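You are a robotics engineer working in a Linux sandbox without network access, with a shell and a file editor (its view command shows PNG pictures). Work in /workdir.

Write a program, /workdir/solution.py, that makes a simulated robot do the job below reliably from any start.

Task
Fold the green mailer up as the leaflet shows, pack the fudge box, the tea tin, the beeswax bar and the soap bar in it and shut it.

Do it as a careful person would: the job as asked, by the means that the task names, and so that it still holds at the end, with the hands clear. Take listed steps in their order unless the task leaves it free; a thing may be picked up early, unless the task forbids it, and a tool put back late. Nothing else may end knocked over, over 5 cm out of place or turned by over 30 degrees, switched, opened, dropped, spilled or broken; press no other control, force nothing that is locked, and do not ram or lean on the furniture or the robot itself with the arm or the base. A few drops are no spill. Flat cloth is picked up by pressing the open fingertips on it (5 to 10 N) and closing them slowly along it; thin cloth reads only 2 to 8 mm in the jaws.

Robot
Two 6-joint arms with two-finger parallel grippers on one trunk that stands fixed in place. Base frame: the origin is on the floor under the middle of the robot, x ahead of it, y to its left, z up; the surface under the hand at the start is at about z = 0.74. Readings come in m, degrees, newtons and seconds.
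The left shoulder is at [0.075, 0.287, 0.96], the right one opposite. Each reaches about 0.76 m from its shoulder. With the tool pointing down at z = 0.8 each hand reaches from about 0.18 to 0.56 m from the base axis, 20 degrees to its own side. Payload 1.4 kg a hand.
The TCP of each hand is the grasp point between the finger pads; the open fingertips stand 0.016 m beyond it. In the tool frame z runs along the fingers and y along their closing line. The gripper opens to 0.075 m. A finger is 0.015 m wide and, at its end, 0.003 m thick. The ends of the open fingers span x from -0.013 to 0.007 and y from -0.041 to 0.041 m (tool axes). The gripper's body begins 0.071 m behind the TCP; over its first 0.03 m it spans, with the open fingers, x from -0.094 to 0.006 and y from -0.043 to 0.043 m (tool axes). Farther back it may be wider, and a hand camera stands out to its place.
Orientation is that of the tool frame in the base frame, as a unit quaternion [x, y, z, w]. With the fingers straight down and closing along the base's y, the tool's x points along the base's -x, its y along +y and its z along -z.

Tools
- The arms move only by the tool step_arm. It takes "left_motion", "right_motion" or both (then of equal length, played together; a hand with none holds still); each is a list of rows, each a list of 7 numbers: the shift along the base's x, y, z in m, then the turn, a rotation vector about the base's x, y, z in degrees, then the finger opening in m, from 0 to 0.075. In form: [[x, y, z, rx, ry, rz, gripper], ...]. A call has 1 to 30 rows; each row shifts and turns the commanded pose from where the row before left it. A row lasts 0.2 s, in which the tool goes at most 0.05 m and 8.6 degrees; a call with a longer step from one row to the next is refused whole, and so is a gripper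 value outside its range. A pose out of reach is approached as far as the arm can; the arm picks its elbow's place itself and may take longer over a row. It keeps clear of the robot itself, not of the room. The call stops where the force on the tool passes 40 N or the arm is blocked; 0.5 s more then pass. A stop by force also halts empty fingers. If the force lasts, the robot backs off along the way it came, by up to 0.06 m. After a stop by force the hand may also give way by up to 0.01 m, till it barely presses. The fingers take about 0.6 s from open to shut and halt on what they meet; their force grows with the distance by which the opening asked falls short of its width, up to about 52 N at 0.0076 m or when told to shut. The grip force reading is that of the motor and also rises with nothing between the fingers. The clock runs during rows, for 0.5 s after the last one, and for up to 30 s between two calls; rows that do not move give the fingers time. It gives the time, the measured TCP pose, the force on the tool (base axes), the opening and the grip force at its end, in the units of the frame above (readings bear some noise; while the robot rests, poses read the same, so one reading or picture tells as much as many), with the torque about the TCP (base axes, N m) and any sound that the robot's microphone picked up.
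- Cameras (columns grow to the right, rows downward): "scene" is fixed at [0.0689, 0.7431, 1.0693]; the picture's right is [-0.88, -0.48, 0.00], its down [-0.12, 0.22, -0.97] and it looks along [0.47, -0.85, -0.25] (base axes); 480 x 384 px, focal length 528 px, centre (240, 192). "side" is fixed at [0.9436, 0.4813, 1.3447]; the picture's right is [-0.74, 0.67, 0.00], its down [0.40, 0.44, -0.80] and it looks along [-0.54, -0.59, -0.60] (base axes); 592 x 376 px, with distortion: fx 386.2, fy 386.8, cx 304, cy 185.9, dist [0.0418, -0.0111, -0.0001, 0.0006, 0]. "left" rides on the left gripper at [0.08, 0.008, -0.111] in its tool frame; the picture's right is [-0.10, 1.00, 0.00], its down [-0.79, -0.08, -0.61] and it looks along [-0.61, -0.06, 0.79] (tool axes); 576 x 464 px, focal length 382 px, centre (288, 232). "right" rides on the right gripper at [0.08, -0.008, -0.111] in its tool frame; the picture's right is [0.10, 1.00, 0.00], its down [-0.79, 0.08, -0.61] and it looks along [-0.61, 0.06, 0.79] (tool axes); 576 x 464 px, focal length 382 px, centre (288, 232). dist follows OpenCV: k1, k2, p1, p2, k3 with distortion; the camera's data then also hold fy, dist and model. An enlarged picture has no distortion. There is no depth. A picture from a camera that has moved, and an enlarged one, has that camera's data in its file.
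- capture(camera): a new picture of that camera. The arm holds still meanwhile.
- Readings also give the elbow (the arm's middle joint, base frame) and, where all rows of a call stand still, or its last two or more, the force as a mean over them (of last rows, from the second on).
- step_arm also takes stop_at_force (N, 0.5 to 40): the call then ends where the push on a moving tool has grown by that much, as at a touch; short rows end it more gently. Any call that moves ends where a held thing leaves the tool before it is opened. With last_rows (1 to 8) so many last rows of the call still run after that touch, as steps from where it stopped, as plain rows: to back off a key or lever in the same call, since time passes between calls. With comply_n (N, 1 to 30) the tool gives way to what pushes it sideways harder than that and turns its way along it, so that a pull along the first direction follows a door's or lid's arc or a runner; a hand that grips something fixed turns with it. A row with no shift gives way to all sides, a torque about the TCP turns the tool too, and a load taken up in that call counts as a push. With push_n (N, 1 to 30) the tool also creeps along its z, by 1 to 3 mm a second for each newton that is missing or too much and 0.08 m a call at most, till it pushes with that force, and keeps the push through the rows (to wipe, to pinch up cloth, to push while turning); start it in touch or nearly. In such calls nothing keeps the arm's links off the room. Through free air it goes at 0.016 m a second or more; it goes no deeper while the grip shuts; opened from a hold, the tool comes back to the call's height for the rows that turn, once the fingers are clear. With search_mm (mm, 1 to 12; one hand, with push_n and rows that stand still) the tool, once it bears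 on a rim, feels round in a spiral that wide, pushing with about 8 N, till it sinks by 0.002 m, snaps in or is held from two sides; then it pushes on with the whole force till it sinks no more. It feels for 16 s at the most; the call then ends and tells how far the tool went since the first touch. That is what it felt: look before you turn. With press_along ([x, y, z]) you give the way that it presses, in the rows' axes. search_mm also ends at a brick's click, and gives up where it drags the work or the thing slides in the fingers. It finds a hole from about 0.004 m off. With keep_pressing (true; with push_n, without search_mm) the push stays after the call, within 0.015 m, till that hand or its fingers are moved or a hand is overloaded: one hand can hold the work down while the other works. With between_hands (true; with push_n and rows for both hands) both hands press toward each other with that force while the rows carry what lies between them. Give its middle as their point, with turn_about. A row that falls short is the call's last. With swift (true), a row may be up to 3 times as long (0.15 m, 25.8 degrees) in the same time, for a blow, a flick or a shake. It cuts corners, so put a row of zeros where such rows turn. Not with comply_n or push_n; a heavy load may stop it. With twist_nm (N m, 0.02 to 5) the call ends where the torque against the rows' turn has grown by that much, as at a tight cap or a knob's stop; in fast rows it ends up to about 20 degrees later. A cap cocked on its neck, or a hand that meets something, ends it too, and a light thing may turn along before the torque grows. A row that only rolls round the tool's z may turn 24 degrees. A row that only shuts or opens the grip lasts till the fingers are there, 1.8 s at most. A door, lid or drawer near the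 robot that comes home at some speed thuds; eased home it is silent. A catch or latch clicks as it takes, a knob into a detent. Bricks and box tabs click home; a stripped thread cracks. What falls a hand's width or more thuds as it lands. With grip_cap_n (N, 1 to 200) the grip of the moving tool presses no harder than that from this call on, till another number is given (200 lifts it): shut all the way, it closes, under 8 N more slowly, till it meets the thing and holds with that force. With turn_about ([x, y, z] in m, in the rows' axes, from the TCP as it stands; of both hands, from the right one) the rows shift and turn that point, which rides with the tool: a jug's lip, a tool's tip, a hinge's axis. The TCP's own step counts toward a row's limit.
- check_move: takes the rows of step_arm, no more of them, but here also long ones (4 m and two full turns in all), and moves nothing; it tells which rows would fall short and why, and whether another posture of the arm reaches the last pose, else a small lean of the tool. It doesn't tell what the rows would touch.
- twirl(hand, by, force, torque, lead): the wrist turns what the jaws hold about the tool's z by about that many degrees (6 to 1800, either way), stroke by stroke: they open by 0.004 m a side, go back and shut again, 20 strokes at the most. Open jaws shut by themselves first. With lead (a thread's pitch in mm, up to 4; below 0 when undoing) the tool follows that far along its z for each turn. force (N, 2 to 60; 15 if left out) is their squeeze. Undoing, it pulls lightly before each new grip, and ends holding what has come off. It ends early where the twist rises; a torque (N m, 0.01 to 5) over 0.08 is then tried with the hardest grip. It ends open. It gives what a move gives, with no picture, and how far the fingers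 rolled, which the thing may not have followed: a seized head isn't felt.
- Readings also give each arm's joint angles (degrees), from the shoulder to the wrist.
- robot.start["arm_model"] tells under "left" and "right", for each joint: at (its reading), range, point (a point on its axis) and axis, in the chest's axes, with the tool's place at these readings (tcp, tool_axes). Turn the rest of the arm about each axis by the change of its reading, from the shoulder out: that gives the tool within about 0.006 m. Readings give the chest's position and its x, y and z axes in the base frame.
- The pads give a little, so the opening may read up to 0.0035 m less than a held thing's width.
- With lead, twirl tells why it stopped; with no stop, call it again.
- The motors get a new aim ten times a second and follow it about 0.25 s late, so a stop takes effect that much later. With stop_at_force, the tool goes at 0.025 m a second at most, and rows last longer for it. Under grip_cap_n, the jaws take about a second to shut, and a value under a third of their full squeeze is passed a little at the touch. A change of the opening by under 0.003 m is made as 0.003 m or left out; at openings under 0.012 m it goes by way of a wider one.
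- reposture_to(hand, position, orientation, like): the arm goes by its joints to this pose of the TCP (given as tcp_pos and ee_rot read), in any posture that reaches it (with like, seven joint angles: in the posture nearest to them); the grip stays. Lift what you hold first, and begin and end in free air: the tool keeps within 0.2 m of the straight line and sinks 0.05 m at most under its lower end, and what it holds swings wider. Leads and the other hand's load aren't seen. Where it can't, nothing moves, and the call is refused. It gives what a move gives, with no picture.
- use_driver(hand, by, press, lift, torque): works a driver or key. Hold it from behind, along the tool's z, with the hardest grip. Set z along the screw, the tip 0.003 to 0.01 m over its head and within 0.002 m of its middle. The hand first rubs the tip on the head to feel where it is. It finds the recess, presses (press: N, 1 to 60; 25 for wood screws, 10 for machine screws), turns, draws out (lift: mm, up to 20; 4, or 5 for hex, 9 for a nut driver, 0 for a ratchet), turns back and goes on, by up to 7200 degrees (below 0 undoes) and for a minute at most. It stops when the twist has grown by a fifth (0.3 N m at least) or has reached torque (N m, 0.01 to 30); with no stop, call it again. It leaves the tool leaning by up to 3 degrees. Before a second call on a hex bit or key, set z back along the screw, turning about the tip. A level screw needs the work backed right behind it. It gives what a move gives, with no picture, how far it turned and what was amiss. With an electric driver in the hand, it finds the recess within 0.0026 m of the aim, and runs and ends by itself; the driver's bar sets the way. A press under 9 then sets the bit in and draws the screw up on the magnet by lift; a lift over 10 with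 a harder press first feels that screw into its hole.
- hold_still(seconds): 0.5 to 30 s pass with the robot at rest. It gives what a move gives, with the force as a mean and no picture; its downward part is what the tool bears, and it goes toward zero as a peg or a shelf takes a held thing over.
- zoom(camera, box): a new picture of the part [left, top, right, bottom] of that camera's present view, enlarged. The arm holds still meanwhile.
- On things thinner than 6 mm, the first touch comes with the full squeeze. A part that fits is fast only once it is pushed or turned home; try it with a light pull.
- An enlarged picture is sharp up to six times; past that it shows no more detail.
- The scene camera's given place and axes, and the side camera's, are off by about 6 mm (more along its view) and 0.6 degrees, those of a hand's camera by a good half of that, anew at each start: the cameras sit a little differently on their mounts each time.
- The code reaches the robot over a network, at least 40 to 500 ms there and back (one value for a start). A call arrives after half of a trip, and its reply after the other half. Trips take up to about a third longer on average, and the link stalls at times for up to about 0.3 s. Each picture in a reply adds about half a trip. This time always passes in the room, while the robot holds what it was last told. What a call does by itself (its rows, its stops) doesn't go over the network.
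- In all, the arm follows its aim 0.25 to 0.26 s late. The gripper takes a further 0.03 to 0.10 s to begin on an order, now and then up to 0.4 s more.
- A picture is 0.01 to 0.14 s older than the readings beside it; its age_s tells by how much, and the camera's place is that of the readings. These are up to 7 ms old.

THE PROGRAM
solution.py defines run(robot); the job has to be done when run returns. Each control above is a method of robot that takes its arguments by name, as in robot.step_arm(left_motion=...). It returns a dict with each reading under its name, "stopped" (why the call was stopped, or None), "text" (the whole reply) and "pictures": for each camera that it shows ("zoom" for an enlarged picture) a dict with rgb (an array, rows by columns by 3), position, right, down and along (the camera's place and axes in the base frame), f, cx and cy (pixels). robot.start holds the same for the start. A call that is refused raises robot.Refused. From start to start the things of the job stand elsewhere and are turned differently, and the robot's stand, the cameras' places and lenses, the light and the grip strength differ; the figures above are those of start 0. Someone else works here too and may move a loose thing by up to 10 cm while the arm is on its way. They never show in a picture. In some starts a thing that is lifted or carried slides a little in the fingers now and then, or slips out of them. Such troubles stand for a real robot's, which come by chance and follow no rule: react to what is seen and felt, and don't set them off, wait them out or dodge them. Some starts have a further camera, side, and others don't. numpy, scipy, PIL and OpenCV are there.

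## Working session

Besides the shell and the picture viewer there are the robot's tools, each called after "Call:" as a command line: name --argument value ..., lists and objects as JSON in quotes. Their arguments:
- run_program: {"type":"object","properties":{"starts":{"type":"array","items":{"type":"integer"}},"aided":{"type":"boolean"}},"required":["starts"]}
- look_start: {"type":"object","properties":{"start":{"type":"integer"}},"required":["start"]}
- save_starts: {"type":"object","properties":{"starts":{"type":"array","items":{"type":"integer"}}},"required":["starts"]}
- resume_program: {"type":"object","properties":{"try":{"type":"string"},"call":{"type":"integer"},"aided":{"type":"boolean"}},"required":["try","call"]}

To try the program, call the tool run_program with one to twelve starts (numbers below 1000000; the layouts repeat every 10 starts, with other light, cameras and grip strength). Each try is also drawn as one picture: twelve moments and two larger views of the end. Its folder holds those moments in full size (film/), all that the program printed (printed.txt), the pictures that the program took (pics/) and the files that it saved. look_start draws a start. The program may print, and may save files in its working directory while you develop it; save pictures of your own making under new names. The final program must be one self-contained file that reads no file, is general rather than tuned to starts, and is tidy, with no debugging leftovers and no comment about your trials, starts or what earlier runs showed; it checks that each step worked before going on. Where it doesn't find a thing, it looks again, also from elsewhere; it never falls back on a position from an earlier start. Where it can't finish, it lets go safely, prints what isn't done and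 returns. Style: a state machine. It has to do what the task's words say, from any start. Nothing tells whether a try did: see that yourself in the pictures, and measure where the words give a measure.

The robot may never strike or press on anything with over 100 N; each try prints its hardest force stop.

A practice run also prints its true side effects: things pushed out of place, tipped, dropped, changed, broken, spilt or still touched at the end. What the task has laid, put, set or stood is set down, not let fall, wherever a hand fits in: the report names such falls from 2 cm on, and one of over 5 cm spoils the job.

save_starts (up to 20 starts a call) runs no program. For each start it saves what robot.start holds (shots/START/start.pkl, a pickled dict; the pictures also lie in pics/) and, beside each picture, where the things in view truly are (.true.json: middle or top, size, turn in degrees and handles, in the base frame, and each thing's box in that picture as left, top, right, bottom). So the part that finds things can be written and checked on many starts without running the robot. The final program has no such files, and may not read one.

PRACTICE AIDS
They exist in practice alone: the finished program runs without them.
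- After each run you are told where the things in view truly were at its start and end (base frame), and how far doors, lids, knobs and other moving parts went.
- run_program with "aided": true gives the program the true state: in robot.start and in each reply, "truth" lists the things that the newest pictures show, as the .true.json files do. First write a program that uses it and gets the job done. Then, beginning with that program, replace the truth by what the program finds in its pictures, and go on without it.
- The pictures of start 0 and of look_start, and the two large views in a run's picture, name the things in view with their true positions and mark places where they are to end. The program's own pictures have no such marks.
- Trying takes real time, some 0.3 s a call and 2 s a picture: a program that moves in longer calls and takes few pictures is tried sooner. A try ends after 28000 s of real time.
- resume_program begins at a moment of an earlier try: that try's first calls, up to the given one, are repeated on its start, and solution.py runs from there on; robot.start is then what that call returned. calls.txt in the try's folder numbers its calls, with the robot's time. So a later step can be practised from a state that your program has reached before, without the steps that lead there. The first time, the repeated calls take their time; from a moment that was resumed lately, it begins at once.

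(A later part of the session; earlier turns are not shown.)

View /tmp/all_scene.png

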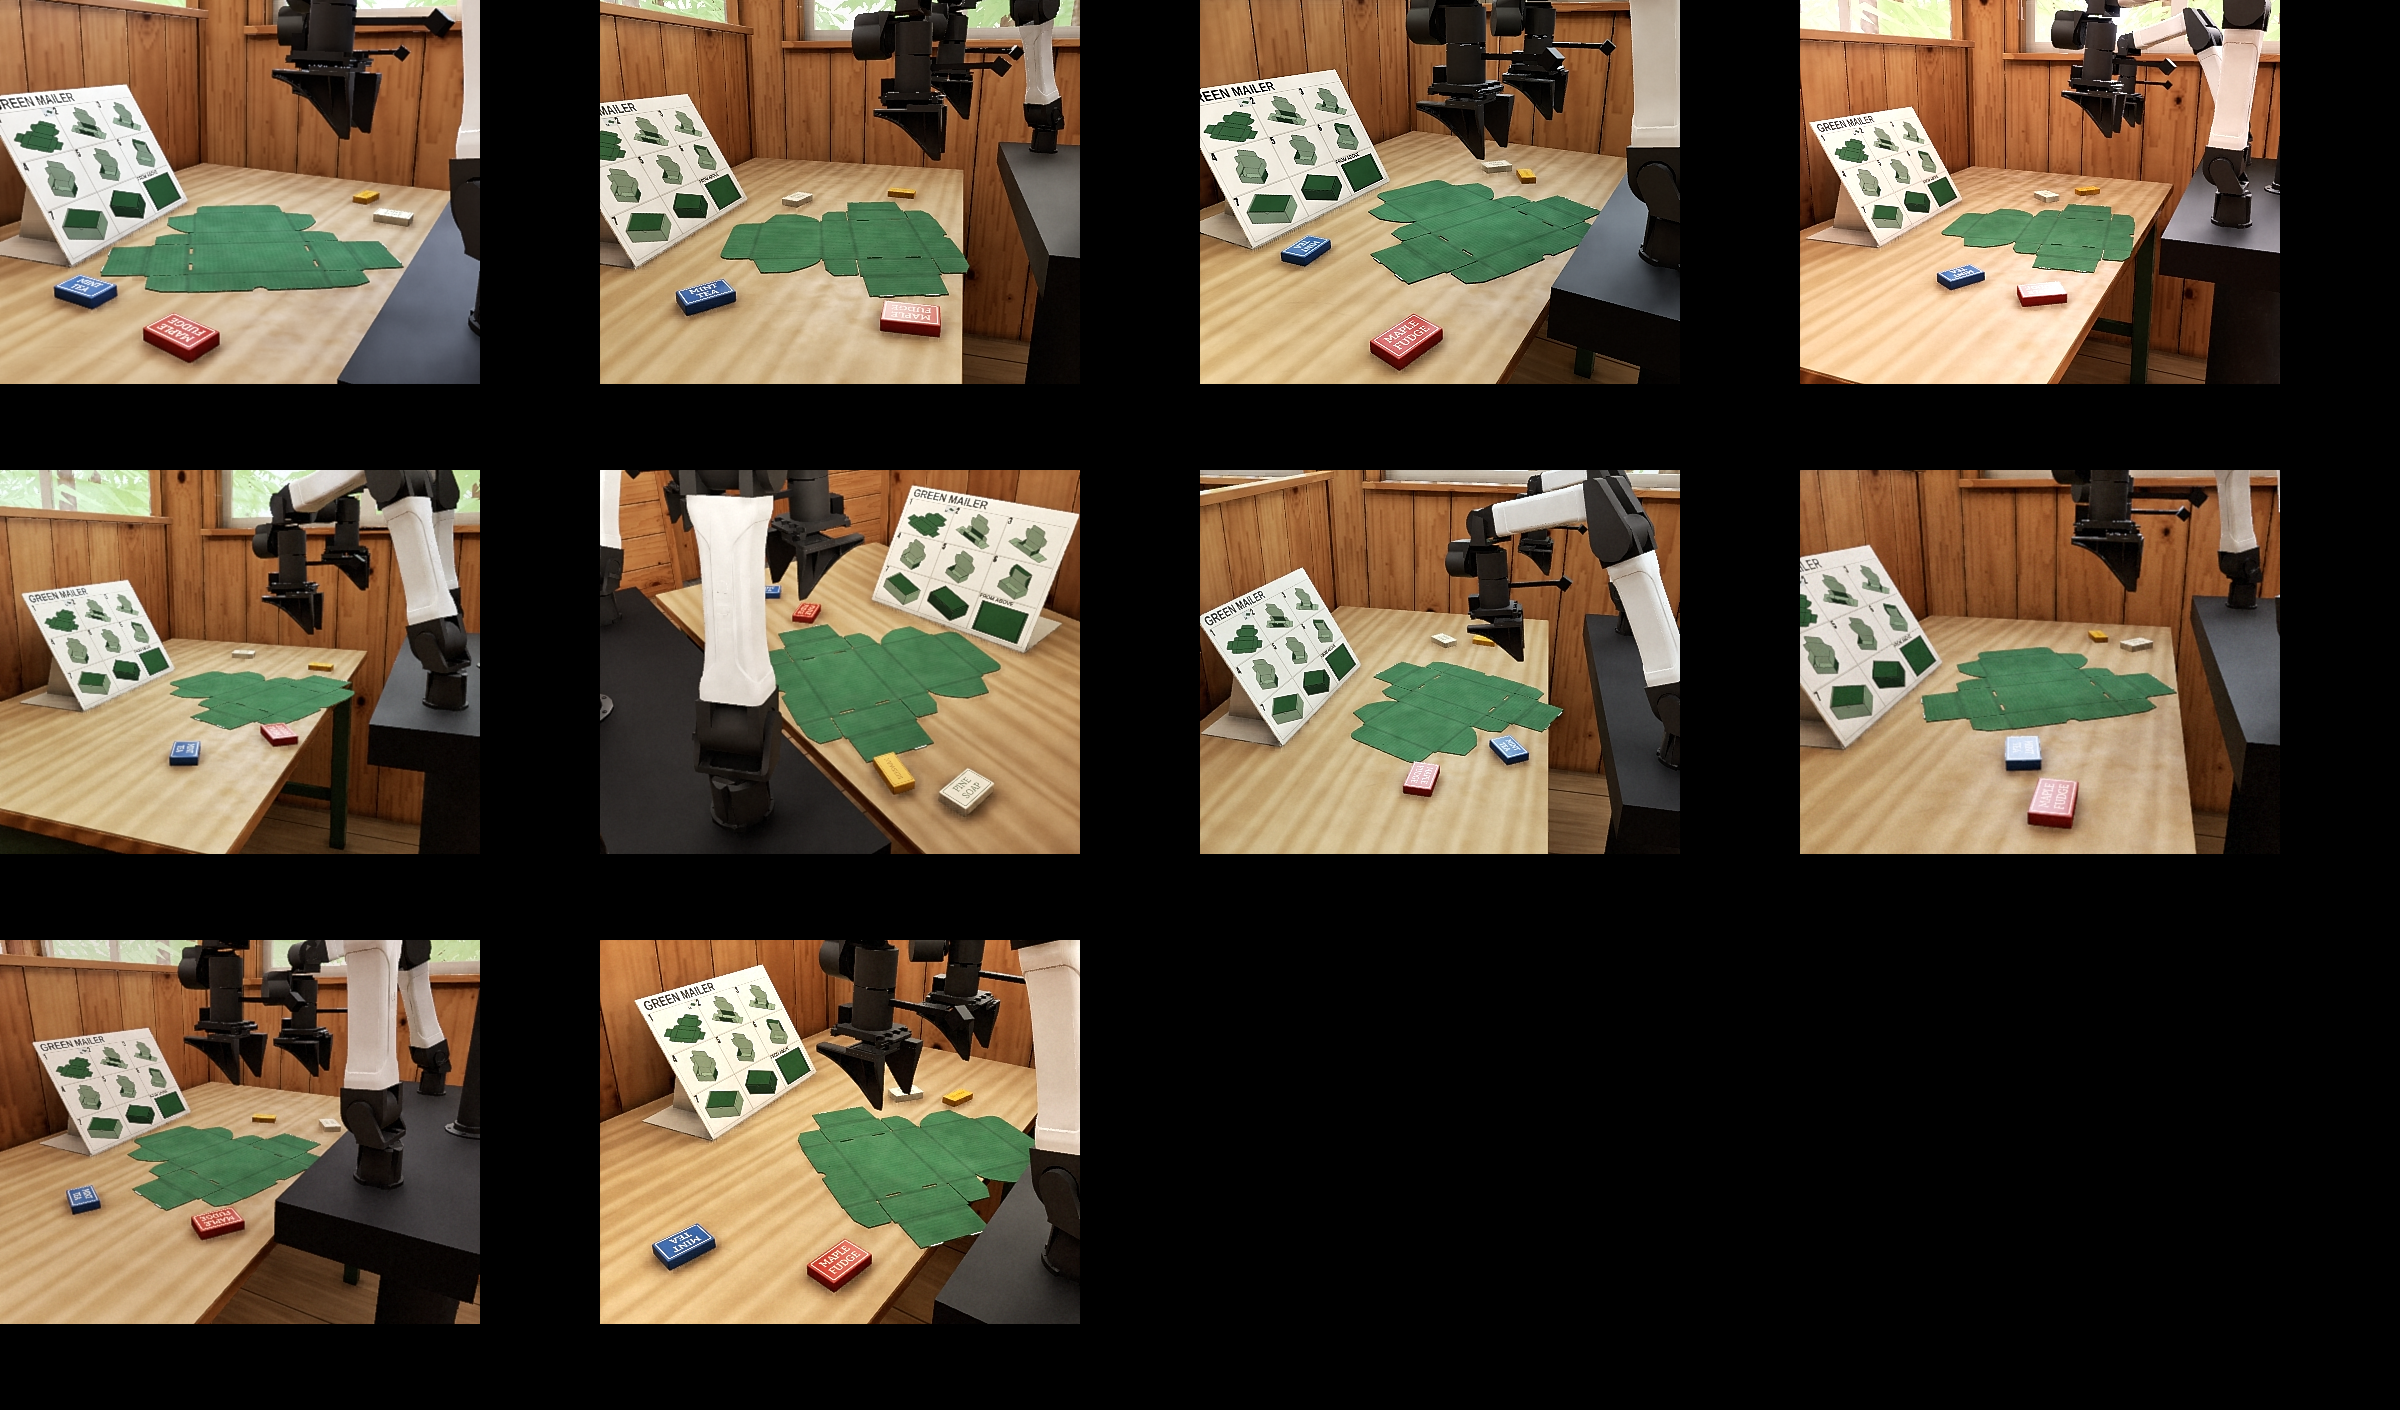

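View /tmp/all_side.png

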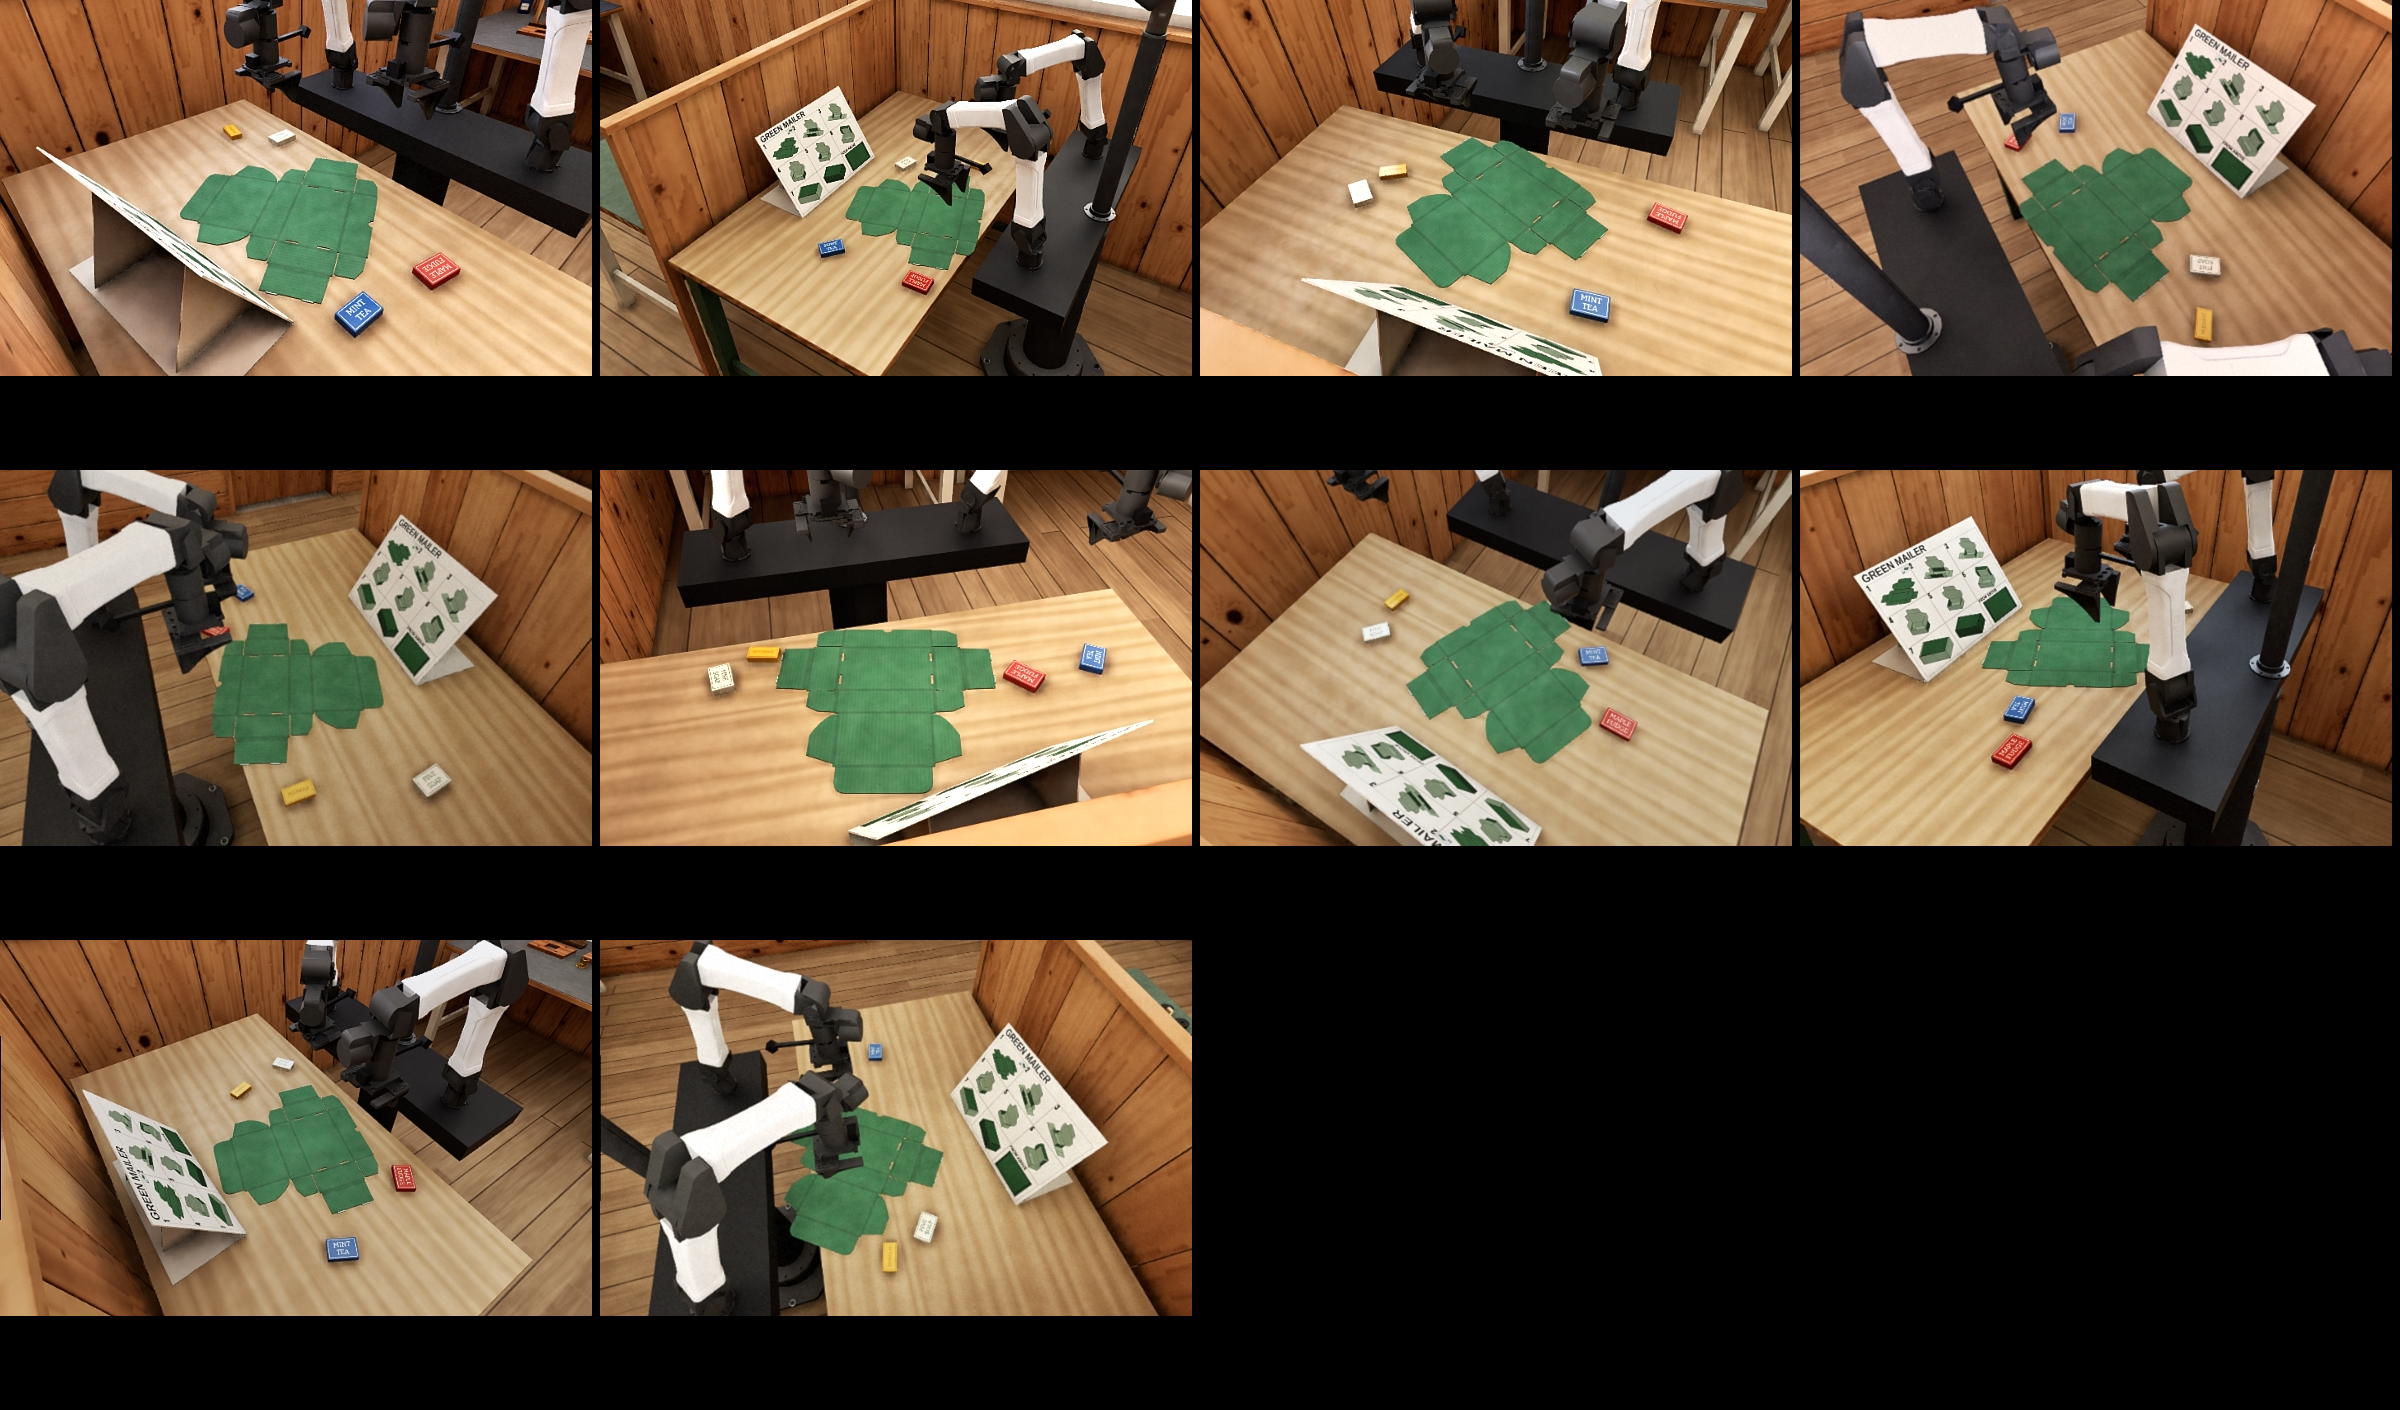

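```bash
cd /workdir; cat > solution.py <<'E'
from PIL import Image
def run(robot):
    def z(cam,box,n):
        r=robot.zoom(camera=cam,box=box)
        p=r['pictures']['zoom']; print(n,p['rgb'].shape,p['f'],p['cx'],p['cy'], r['time_s'])
        Image.fromarray(p['rgb']).save(f'z_{n}.png')
    z('scene',[270,10,480,190],'leaf')
    z('scene',[295,25,405,110],'leaf1')
    z('scene',[370,40,480,125],'leaf2')
    z('scene',[270,90,380,175],'leaf3')
    z('scene',[350,90,460,180],'leaf4')
    z('side',[160,140,420,340],'blank')
    z('side',[170,150,300,260],'blank1')
    z('side',[280,150,410,260],'blank2')
    r=robot.hold_still(seconds=1)
    print(r)
E
```

```text
(no output)
```

Call:
run_program --starts '[5]' --aided true

```text
start 5: the program crashed; ended at 0 s after 1 calls; force stops 0; side effects: none; picture: runs/002_start5/film.png
truly, at the start (base frame, m): green mailer middle [0.413, 0.002, 0.741], turned -103.0 degrees; fudge box middle [0.512, 0.292, 0.749], turned -139.0 degrees; green mailer inside top [0.417, 0.001, 0.743], turned -103.0 degrees; tea tin middle [0.496, 0.466, 0.749], turned -34.0 degrees; beeswax bar middle [0.314, -0.265, 0.748], turned 77.0 degrees; soap bar middle [0.372, -0.357, 0.749], turned 9.0 degrees; green mailer right front ear middle [0.288, -0.108, 0.741], turned to -0.0 degrees (shut 90.0, open 0.0); green mailer front wall middle [0.317, 0.024, 0.741], turned to 0.0 degrees (shut 90.0, open 0.0); green mailer right outer wall middle [0.382, -0.134, 0.741], turned to 0.0 degrees (shut 90.0, open 0.0); green mailer right wall top middle [0.374, -0.168, 0.741], turned to 0.0 degrees (shut 90.0, open 0.0); green mailer right inner wall middle [0.366, -0.202, 0.741], turned to 0.0 degrees (shut 90.0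, open 0.0); green mailer right back ear middle [0.477, -0.151, 0.741], turned to 0.0 degrees (shut 90.0, open 0.0); green mailer left front ear middle [0.348, 0.155, 0.741], turned to -0.0 degrees (shut 90.0, open 0.0); green mailer back wall middle [0.508, -0.019, 0.741], turned to -0.0 degrees (shut 90.0, open 0.0); green mailer left outer wall middle [0.444, 0.139, 0.741], turned to 0.0 degrees (shut 90.0, open 0.0); green mailer left inner wall middle [0.459, 0.206, 0.741], turned to 0.0 degrees (shut 90.0, open 0.0)
truly, at the end (base frame, m): green mailer middle [0.413, 0.002, 0.741], turned -103.0 degrees; fudge box middle [0.512, 0.292, 0.749], turned -139.0 degrees; green mailer inside top [0.417, 0.001, 0.743], turned -103.0 degrees; tea tin middle [0.496, 0.466, 0.749], turned -34.0 degrees; beeswax bar middle [0.314, -0.265, 0.748], turned 77.0 degrees; soap bar middle [0.372, -0.357, 0.749], turned 9.0 degrees; green mailer right front ear middle [0.288, -0.108, 0.741], turned to -0.0 degrees (shut 90.0, open 0.0); green mailer front wall middle [0.317, 0.024, 0.741], turned to 0.0 degrees (shut 90.0, open 0.0); green mailer right outer wall middle [0.382, -0.134, 0.741], turned to 0.0 degrees (shut 90.0, open 0.0); green mailer right wall top middle [0.374, -0.168, 0.741], turned to 0.0 degrees (shut 90.0, open 0.0); green mailer right inner wall middle [0.366, -0.202, 0.741], turned to 0.0 degrees (shut 90.0, open 0.0); green mailer right back ear middle [0.477, -0.151, 0.741], turned to 0.0 degrees (shut 90.0, open 0.0); green mailer left front ear middle [0.348, 0.155, 0.741], turned to -0.0 degrees (shut 90.0, open 0.0); green mailer back wall middle [0.508, -0.019, 0.741], turned to -0.0 degrees (shut 90.0, open 0.0); green mailer left outer wall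 middle [0.444, 0.139, 0.741], turned to 0.0 degrees (shut 90.0, open 0.0); green mailer left inner wall middle [0.459, 0.206, 0.741], turned to 0.0 degrees (shut 90.0, open 0.0)
truly, parts that move: green mailer right front ear turns from 90 (shut) to 0 (open) degrees: -0 at the start, -0 to -0 on the way, -0 at the end; green mailer front wall turns from 90 (shut) to 0 (open) degrees: 0 at the start, 0 to 0 on the way, 0 at the end; green mailer right outer wall turns from 90 (shut) to 0 (open) degrees: 0 at the start, 0 to 0 on the way, 0 at the end; green mailer right wall top turns from 90 (shut) to 0 (open) degrees: 0 at the start, 0 to 0 on the way, 0 at the end; green mailer right inner wall turns from 90 (shut) to 0 (open) degrees: 0 at the start, 0 to 0 on the way, 0 at the end; green mailer right back ear turns from 90 (shut) to 0 (open) degrees: 0 at the start, 0 to 0 on the way, 0 at the end; green mailer left front ear turns from 90 (shut) to 0 (open) degrees: -0 at the start, -0 to -0 on the way, -0 at the end; green mailer back wall turns from 90 (shut) to 0 (open) degrees: -0 at the start, -0 to -0 on the way, -0 at the end
Traceback (most recent call last):
  File "solution.py", line 7, in run
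    z('scene',[270,10,480,190],'leaf')
    ~^^^^^^^^^^^^^^^^^^^^^^^^^^^^^^^^^
  File "solution.py", line 5, in z
    p=r['pictures']['zoom']; print(n,p['rgb'].shape,p['f'],p['cx'],p['cy'], r['time_s'])
                                                                            ~^^^^^^^^^^
KeyError: 'time_s'
```

```bash
cd /workdir; sed -i "s/, r\['time_s'\])/)/; s/print(r)/print({k:v for k,v in r.items() if k!='text'})/" solution.py
```

```text
(no output)
```

Call:
run_program --starts '[5]' --aided true

```text
start 5: the program ran to its end; ended at 4 s after 9 calls; force stops 0; side effects: none; picture: runs/003_start5/film.png
truly, at the start (base frame, m): green mailer middle [0.413, 0.002, 0.741], turned -103.0 degrees; fudge box middle [0.512, 0.292, 0.749], turned -139.0 degrees; green mailer inside top [0.417, 0.001, 0.743], turned -103.0 degrees; tea tin middle [0.496, 0.466, 0.749], turned -34.0 degrees; beeswax bar middle [0.314, -0.265, 0.748], turned 77.0 degrees; soap bar middle [0.372, -0.357, 0.749], turned 9.0 degrees; green mailer right front ear middle [0.288, -0.108, 0.741], turned to -0.0 degrees (shut 90.0, open 0.0); green mailer front wall middle [0.317, 0.024, 0.741], turned to 0.0 degrees (shut 90.0, open 0.0); green mailer right outer wall middle [0.382, -0.134, 0.741], turned to 0.0 degrees (shut 90.0, open 0.0); green mailer right wall top middle [0.374, -0.168, 0.741], turned to 0.0 degrees (shut 90.0, open 0.0); green mailer right inner wall middle [0.366, -0.202, 0.741], turned to 0.0 degrees (shut 90.0, open 0.0); green mailer right back ear middle [0.477, -0.151, 0.741], turned to 0.0 degrees (shut 90.0, open 0.0); green mailer left front ear middle [0.348, 0.155, 0.741], turned to -0.0 degrees (shut 90.0, open 0.0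); green mailer back wall middle [0.508, -0.019, 0.741], turned to -0.0 degrees (shut 90.0, open 0.0); green mailer left outer wall middle [0.444, 0.139, 0.741], turned to 0.0 degrees (shut 90.0, open 0.0); green mailer left inner wall middle [0.459, 0.206, 0.741], turned to 0.0 degrees (shut 90.0, open 0.0)
truly, at the end (base frame, m): green mailer middle [0.413, 0.002, 0.741], turned -103.0 degrees; fudge box middle [0.512, 0.292, 0.749], turned -139.0 degrees; green mailer inside top [0.417, 0.001, 0.743], turned -103.0 degrees; tea tin middle [0.496, 0.466, 0.749], turned -34.0 degrees; beeswax bar middle [0.314, -0.265, 0.748], turned 77.0 degrees; soap bar middle [0.372, -0.357, 0.749], turned 9.0 degrees; green mailer right front ear middle [0.288, -0.108, 0.741], turned to -0.0 degrees (shut 90.0, open 0.0); green mailer front wall middle [0.317, 0.024, 0.741], turned to 0.0 degrees (shut 90.0, open 0.0); green mailer right outer wall middle [0.382, -0.134, 0.741], turned to 0.0 degrees (shut 90.0, open 0.0); green mailer right wall top middle [0.374, -0.168, 0.741], turned to 0.0 degrees (shut 90.0, open 0.0); green mailer right inner wall middle [0.366, -0.202, 0.741], turned to 0.0 degrees (shut 90.0, open 0.0); green mailer right back ear middle [0.477, -0.151, 0.741], turned to 0.0 degrees (shut 90.0, open 0.0); green mailer left front ear middle [0.348, 0.155, 0.741], turned to -0.0 degrees (shut 90.0, open 0.0); green mailer back wall middle [0.508, -0.019, 0.741], turned to -0.0 degrees (shut 90.0, open 0.0); green mailer left outer wall middle [0.444, 0.139, 0.741], turned to 0.0 degrees (shut 90.0, open 0.0); green mailer left inner wall middle [0.459, 0.206, 0.741], turned to 0.0 degrees (shut 90.0, open 0.0)
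truly, parts that move: green mailer right front ear turns from 90 (shut) to 0 (open) degrees: -0 at the start, -0 to -0 on the way, -0 at the end; green mailer front wall turns from 90 (shut) to 0 (open) degrees: 0 at the start, 0 to 0 on the way, 0 at the end; green mailer right outer wall turns from 90 (shut) to 0 (open) degrees: 0 at the start, 0 to 0 on the way, 0 at the end; green mailer right wall top turns from 90 (shut) to 0 (open) degrees: 0 at the start, 0 to 0 on the way, 0 at the end; green mailer right inner wall turns from 90 (shut) to 0 (open) degrees: 0 at the start, 0 to 0 on the way, 0 at the end; green mailer right back ear turns from 90 (shut) to 0 (open) degrees: 0 at the start, 0 to 0 on the way, 0 at the end; green mailer left front ear turns from 90 (shut) to 0 (open) degrees: -0 at the start, -0 to -0 on the way, -0 at the end; green mailer back wall turns from 90 (shut) to 0 (open) degrees: -0 at the start, -0 to -0 on the way, -0 at the end
0.496, 0.466, 0.749], 'size': [0.074, 0.05, 0.018], 'yaw': -34.0, 'tilt': 0, 'foot_top_z': [0.74, 0.758]}, {'name': 'beeswax bar', 'centre': [0.314, -0.265, 0.748], 'size': [0.07, 0.036, 0.017], 'yaw': 77.0, 'tilt': 0, 'foot_top_z': [0.74, 0.757]}, {'name': 'soap bar', 'centre': [0.372, -0.357, 0.749], 'size': [0.072, 0.046, 0.018], 'yaw': 9.0, 'tilt': 0, 'foot_top_z': [0.74, 0.758]}, {'name': 'green mailer right front ear', 'centre': [0.288, -0.108, 0.741], 'handles': [[0.287, -0.132, 0.741]], 'moves': 'turns', 'axis': [-0.97, 0.22, 0.0], 'pivot': [0.293, -0.078, 0.741], 'now': -0.0, 'shut_open': [90.0, 0.0]}, {'name': 'green mailer front wall', 'centre': [0.317, 0.024, 0.741], 'moves': 'turns', 'axis': [0.22, 0.97, 0.0], 'pivot': [0.348, 0.017, 0.741], 'now': 0.0, 'shut_open': [90.0, 0.0]}, {'name': 'green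 mailer right outer wall', 'centre': [0.382, -0.134, 0.741], 'moves': 'turns', 'axis': [-0.97, 0.22, 0.0], 'pivot': [0.389, -0.103, 0.741], 'now': 0.0, 'shut_open': [90.0, 0.0]}, {'name': 'green mailer right wall top', 'centre': [0.374, -0.168, 0.741], 'moves': 'turns', 'axis': [-0.97, 0.22, 0.0], 'pivot': [0.375, -0.165, 0.741], 'now': 0.0, 'shut_open': [90.0, 0.0]}, {'name': 'green mailer right inner wall', 'centre': [0.366, -0.202, 0.741], 'handles': [[0.361, -0.224, 0.741]], 'moves': 'turns', 'axis': [-0.97, 0.22, 0.0], 'pivot': [0.373, -0.171, 0.741], 'now': 0.0, 'shut_open': [90.0, 0.0]}, {'name': 'green mailer right back ear', 'centre': [0.477, -0.151, 0.741], 'handles': [[0.468, -0.174, 0.741]], 'moves': 'turns', 'axis': [-0.97, 0.22, 0.0], 'pivot': [0.486, -0.122, 0.741], 'now': 0.0, 'shut_open': [90.0, 0.0]}, {'name': 'green mailer left front ear', 'centre': [0.348, 0.155, 0.741], 'handles': [[0.358, 0.178, 0.741]], 'moves': 'turns', 'axis': [0.97, -0.22, 0.0], 'pivot': [0.34, 0.127, 0.741], 'now': -0.0, 'shut_open': [90.0, 0.0]}, {'name': 'green mailer back wall', 'centre': [0.508, -0.019, 0.741], 'moves': 'turns', 'axis': [-0.22, -0.97, 0.0], 'pivot': [0.478, -0.012, 0.741], 'now': -0.0, 'shut_open': [90.0, 0.0]}, {'name': 'green mailer left outer wall', 'centre': [0.444, 0.139, 0.741], 'moves': 'turns', 'axis': [0.97, -0.22, 0.0], 'pivot': [0.437, 0.108, 0.741], 'now': 0.0, 'shut_open': [90.0, 0.0]}, {'name': 'green mailer left inner wall', 'centre': [0.459, 0.206, 0.741], 'handles': [[0.464, 0.229, 0.741]], 'moves': 'turns', 'axis': [0.97, -0.22, 0.0], 'pivot': [0.452, 0.176, 0.741], 'now': 0.0, 'shut_open': [90.0, 0.0]}], 'pictures': {}}
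```

```bash
cd /workdir; ls runs/003_start5 runs/003_start5/*/ | head -60; head -9 runs/003_start5/printed.txt | cut -c1-600; cat runs/003_start5/calls.txt | cut -c1-200
```

```text
runs/003_start5:
calls.txt
film
film.png
pics
printed.txt
solution.py
z_blank.png
z_blank1.png
z_blank2.png
z_leaf.png
z_leaf1.png
z_leaf2.png
z_leaf3.png
z_leaf4.png

runs/003_start5/film/:
00_0s.png
01_0s.png
02_0s.png
03_0s.png
04_0s.png
05_0s.png
06_4s.png
07_4s.png
08_4s.png
09_4s.png
10_4s.png
11_4s.png

runs/003_start5/pics/:
000_left.json
000_left.png
000_right.json
000_right.png
000_scene.json
000_scene.png
000_side.json
000_side.png
001_zoom.json
001_zoom.png
002_zoom.json
002_zoom.png
003_zoom.json
003_zoom.png
004_zoom.json
004_zoom.png
005_zoom.json
005_zoom.png
006_zoom.json
006_zoom.png
007_zoom.json
007_zoom.png
008_zoom.json
008_zoom.png
leaf (384, 480, 3) 1125.4 -32.0 388.3
leaf1 (384, 480, 3) 2301.9 -240.0 735.3
leaf2 (384, 480, 3) 2301.9 -567.3 669.8
leaf3 (384, 480, 3) 2301.9 -130.9 451.6
leaf4 (384, 480, 3) 2250.7 -464.0 435.2
blank (380, 592, 3) 970.3 322.5 87.3
blank1 (380, 592, 3) 1760.4 534.1 123.8
blank2 (380, 592, 3) 1760.4 154.5 123.8
{'stopped': None, 'time_s': 3.5, 'left_tcp_pos': [0.3177, 0.5383, 0.9533], 'left_ee_rot': [-0.002, 1.0, 0.007, 0.004], 'left_ft_force': [0.0, 0.1, 0.0], 'left_mean force': [0.02, -0.12, -0.04], 'left_torque': [0.02, -0.01, 0.02], 'left_finger_gap': 0.075, 'left_gripper_force': 0.0, 'left_joint angles': [-38.1, 24.3, 0.0, 81.0, 73.8, 90.4, -37.9], 'left_elbow': [0.161, 0.3799, 1.2011], 'right_tcp_pos': [0.2586, -0.0857, 1.012], 'right_ee_rot': [-0.003, 1.0, 0.003, -0.001], 'right_ft_force': [-1.3, -0.5, 0.5], 'right_mean force': [0.07, 0.07, 0.06], 'right_torque': [0.01, -0.01, 0.04], 'right_fi
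1 0.1 s zoom
2 0.3 s zoom
3 0.5 s zoom
4 0.8 s zoom
5 1.0 s zoom
6 1.3 s zoom
7 1.5 s zoom
8 1.8 s zoom
9 3.5 s hold_still
```

```bash
cd /workdir; cat > mont.py <<'E'
import sys
from PIL import Image
# mont.py out cols files...
out=sys.argv[1]; cols=int(sys.argv[2]); ims=[Image.open(f).convert('RGB') for f in sys.argv[3:]]
w=max(i.width for i in ims); h=max(i.height for i in ims)
W=Image.new('RGB',(w*cols,h*((len(ims)+cols-1)//cols)))
for k,i in enumerate(ims): W.paste(i,((k%cols)*w,(k//cols)*h))
W.save(out)
E
cd runs/003_start5; python3 ../../mont.py /tmp/a.png 2 z_leaf1.png z_leaf2.png z_leaf3.png z_leaf4.png;  python3 ../../mont.py /tmp/b.png 2 z_blank1.png z_blank2.png z_blank.png film/00_0s.png
```

```text
(no output)
```

View /tmp/a.png

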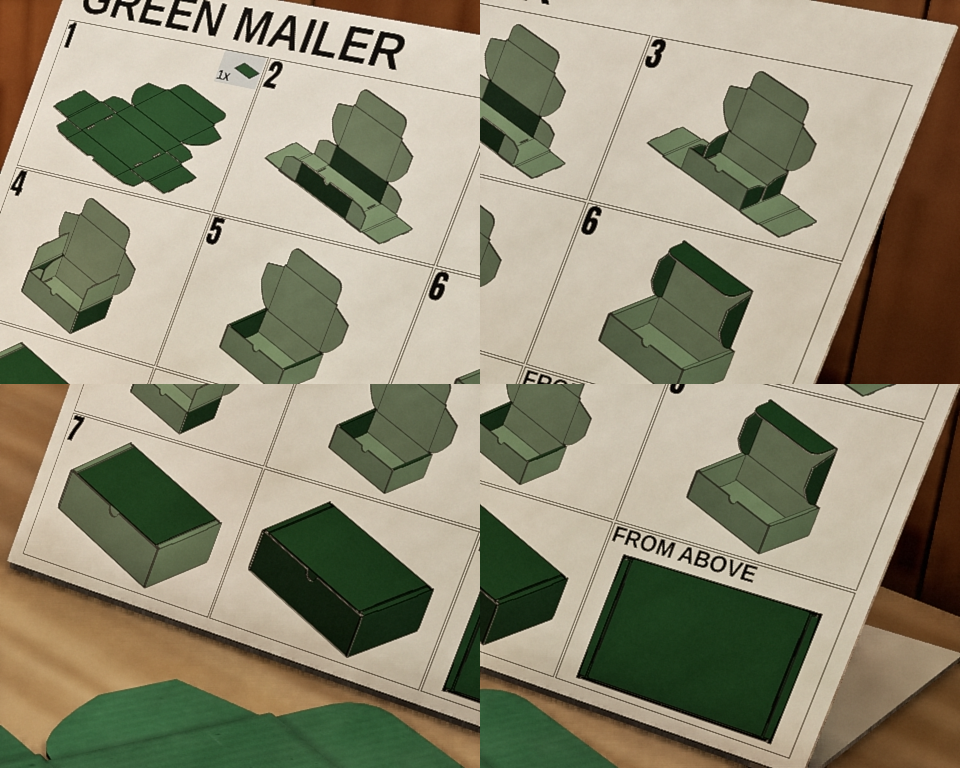

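View /tmp/b.png

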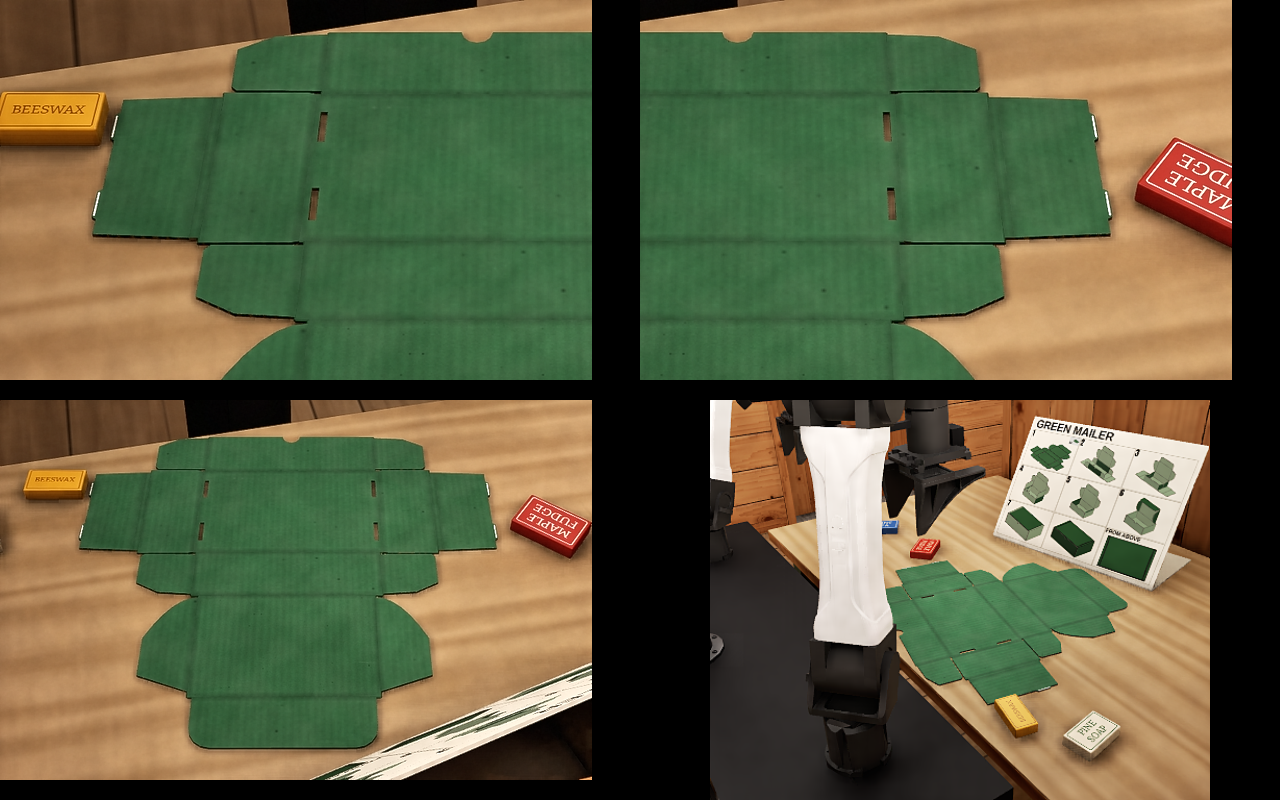

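```bash
cd /workdir; cat > solution.py <<'E'
from PIL import Image
import numpy as np, pickle
from scipy.spatial.transform import Rotation as R
def run(robot):
    log=open('log.txt','w')
    def P(*a): print(*a,file=log,flush=True)
    S={'r':robot.start}
    def show(r,h='left'):
        S['r']=r
        P(r['time_s'],r[h+'_tcp_pos'],np.round((R.from_quat(r[h+'_ee_rot'])*R.from_quat([0,1,0,0]).inv()).as_rotvec(degrees=True),1),r[h+'_ft_force'],r[h+'_finger_gap'],r[h+'_joint angles'],r['stopped'],list(r['pictures']))
    out={}
    def z(n):
        p=robot.start['pictures']['scene']; d=np.array(S['r']['left_tcp_pos'])+[0,0,0.06]-p['position']
        u=p['cx']+p['f']*(d@p['right'])/(d@p['along']); v=p['cy']+p['f']*(d@p['down'])/(d@p['along'])
        w=0.14*p['f']/(d@p['along'])
        r=robot.zoom(camera='scene',box=[max(0,u-w*1.25),max(0,v-w),min(480,u+w*1.25),min(384,v+w)])
        out[n]=(r['pictures']['zoom'],{k:v for k,v in S['r'].items() if k!='pictures'})
        Image.fromarray(r['pictures']['zoom']['rgb']).save(f'z_{n}.png')
    show(robot.start)
    r=robot.step_arm(left_motion=[[0.005,0.033,0,0,0,0,0.075]]*10); show(r); P(r['text'])
    for i in range(3): show(robot.step_arm(left_motion=[[0,0,0,0,0,0,0.075]]))
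    for i in range(4): show(robot.step_arm(left_motion=[[0,0,-0.002,0,0,0,0.075]]))
    for i in range(4): show(robot.step_arm(left_motion=[[0.002,0,0,0,0,0,0.075]]))
    show(robot.step_arm(left_motion=[[0,0,-0.003,0,0,3.7,0.075]]*10)); z('a')
    show(robot.step_arm(left_motion=[[0,0,0,0,0,0,0.0]]*4)); z('b')
    show(robot.step_arm(left_motion=[[0,0,0,0,0,-6,0.0]]*15)); z('c')
    show(robot.step_arm(left_motion=[[0,0,0,0,0,0,0.075]]*4)); z('d')
    for g in (0.075,0.03,0.0):
        show(robot.step_arm(left_motion=[[0,0,0,0,0,0,g]]*4))
        r=robot.capture(camera='left'); Image.fromarray(r['pictures']['left']['rgb']).save(f'h_{g}.png')
    P(r['text'])
    P(robot.check_move(left_motion=[[0.5,0,0,0,0,0,0.075]]))
    pickle.dump(out,open('out.pkl','wb'))
E
```

```text
(no output)
```

Call:
run_program --starts '[0]'

```text
start 0: the program ran to its end; ended at 36 s after 27 calls; force stops 0; side effects: none; picture: runs/004_start0/film.png
truly, at the start (base frame, m): green mailer middle [0.453, 0.0, 0.741], turned -147.0 degrees; fudge box middle [0.4, 0.282, 0.749], turned -10.0 degrees; green mailer inside top [0.455, -0.003, 0.743], turned -147.0 degrees; tea tin middle [0.587, 0.245, 0.749], turned 179.0 degrees; beeswax bar middle [0.386, -0.454, 0.748], turned -100.0 degrees; soap bar middle [0.293, -0.324, 0.749], turned 179.0 degrees; green mailer right back ear middle [0.393, -0.154, 0.741], turned to 0.0 degrees (shut 90.0, open 0.0); green mailer right lid wing middle [0.459, -0.23, 0.741], turned to 0.0 degrees (shut 90.0, open 0.0); green mailer right inner wall middle [0.278, -0.114, 0.741], turned to 0.0 degrees (shut 90.0, open 0.0); green mailer right wall top middle [0.306, -0.095, 0.741], turned to 0.0 degrees (shut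 90.0, open 0.0); green mailer right front ear middle [0.287, 0.007, 0.741], turned to -0.0 degrees (shut 90.0, open 0.0); green mailer right outer wall middle [0.335, -0.076, 0.741], turned to 0.0 degrees (shut 90.0, open 0.0); green mailer front wall middle [0.399, 0.082, 0.741], turned to 0.0 degrees (shut 90.0, open 0.0); green mailer back wall middle [0.506, -0.082, 0.741], turned to -0.0 degrees (shut 90.0, open 0.0); green mailer lid middle [0.559, -0.162, 0.741], turned to 0.0 degrees (shut 90.0, open 0.0); green mailer tuck flap middle [0.61, -0.24, 0.741], turned to -0.0 degrees (shut 90.0, open 0.0)
truly, at the end (base frame, m): green mailer middle [0.453, 0.0, 0.741], turned -147.0 degrees; fudge box middle [0.4, 0.282, 0.749], turned -10.0 degrees; green mailer inside top [0.455, -0.003, 0.743], turned -147.0 degrees; tea tin middle [0.587, 0.245, 0.749], turned 179.0 degrees; beeswax bar middle [0.386, -0.454, 0.748], turned -100.0 degrees; soap bar middle [0.293, -0.324, 0.749], turned 179.0 degrees; green mailer right back ear middle [0.393, -0.154, 0.741], turned to 0.0 degrees (shut 90.0, open 0.0); green mailer right lid wing middle [0.459, -0.23, 0.741], turned to 0.0 degrees (shut 90.0, open 0.0); green mailer right inner wall middle [0.278, -0.114, 0.741], turned to 0.0 degrees (shut 90.0, open 0.0); green mailer right wall top middle [0.306, -0.095, 0.741], turned to 0.0 degrees (shut 90.0, open 0.0); green mailer right outer wall middle [0.335, -0.076, 0.741], turned to 0.0 degrees (shut 90.0, open 0.0); green mailer back wall middle [0.506, -0.082, 0.741], turned to -0.0 degrees (shut 90.0, open 0.0); green mailer lid middle [0.559, -0.162, 0.741], turned to 0.0 degrees (shut 90.0, open 0.0); green mailer right front ear middle [0.287, 0.007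, 0.741], turned to -0.0 degrees (shut 90.0, open 0.0); green mailer tuck flap middle [0.61, -0.24, 0.741], turned to -0.0 degrees (shut 90.0, open 0.0); green mailer front wall middle [0.399, 0.082, 0.741], turned to 0.0 degrees (shut 90.0, open 0.0)
truly, parts that move: green mailer right back ear turns from 90 (shut) to 0 (open) degrees: 0 at the start, 0 to 0 on the way, 0 at the end; green mailer right lid wing turns from 90 (shut) to 0 (open) degrees: 0 at the start, 0 to 0 on the way, 0 at the end; green mailer right inner wall turns from 90 (shut) to 0 (open) degrees: 0 at the start, 0 to 0 on the way, 0 at the end; green mailer right wall top turns from 90 (shut) to 0 (open) degrees: 0 at the start, 0 to 0 on the way, 0 at the end; green mailer right front ear turns from 90 (shut) to 0 (open) degrees: -0 at the start, -0 to -0 on the way, -0 at the end; green mailer right outer wall turns from 90 (shut) to 0 (open) degrees: 0 at the start, 0 to 0 on the way, 0 at the end; green mailer front wall turns from 90 (shut) to 0 (open) degrees: 0 at the start, 0 to 0 on the way, 0 at the end; green mailer back wall turns from 90 (shut) to 0 (open) degrees: -0 at the start, -0 to -0 on the way, -0 at the end
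```

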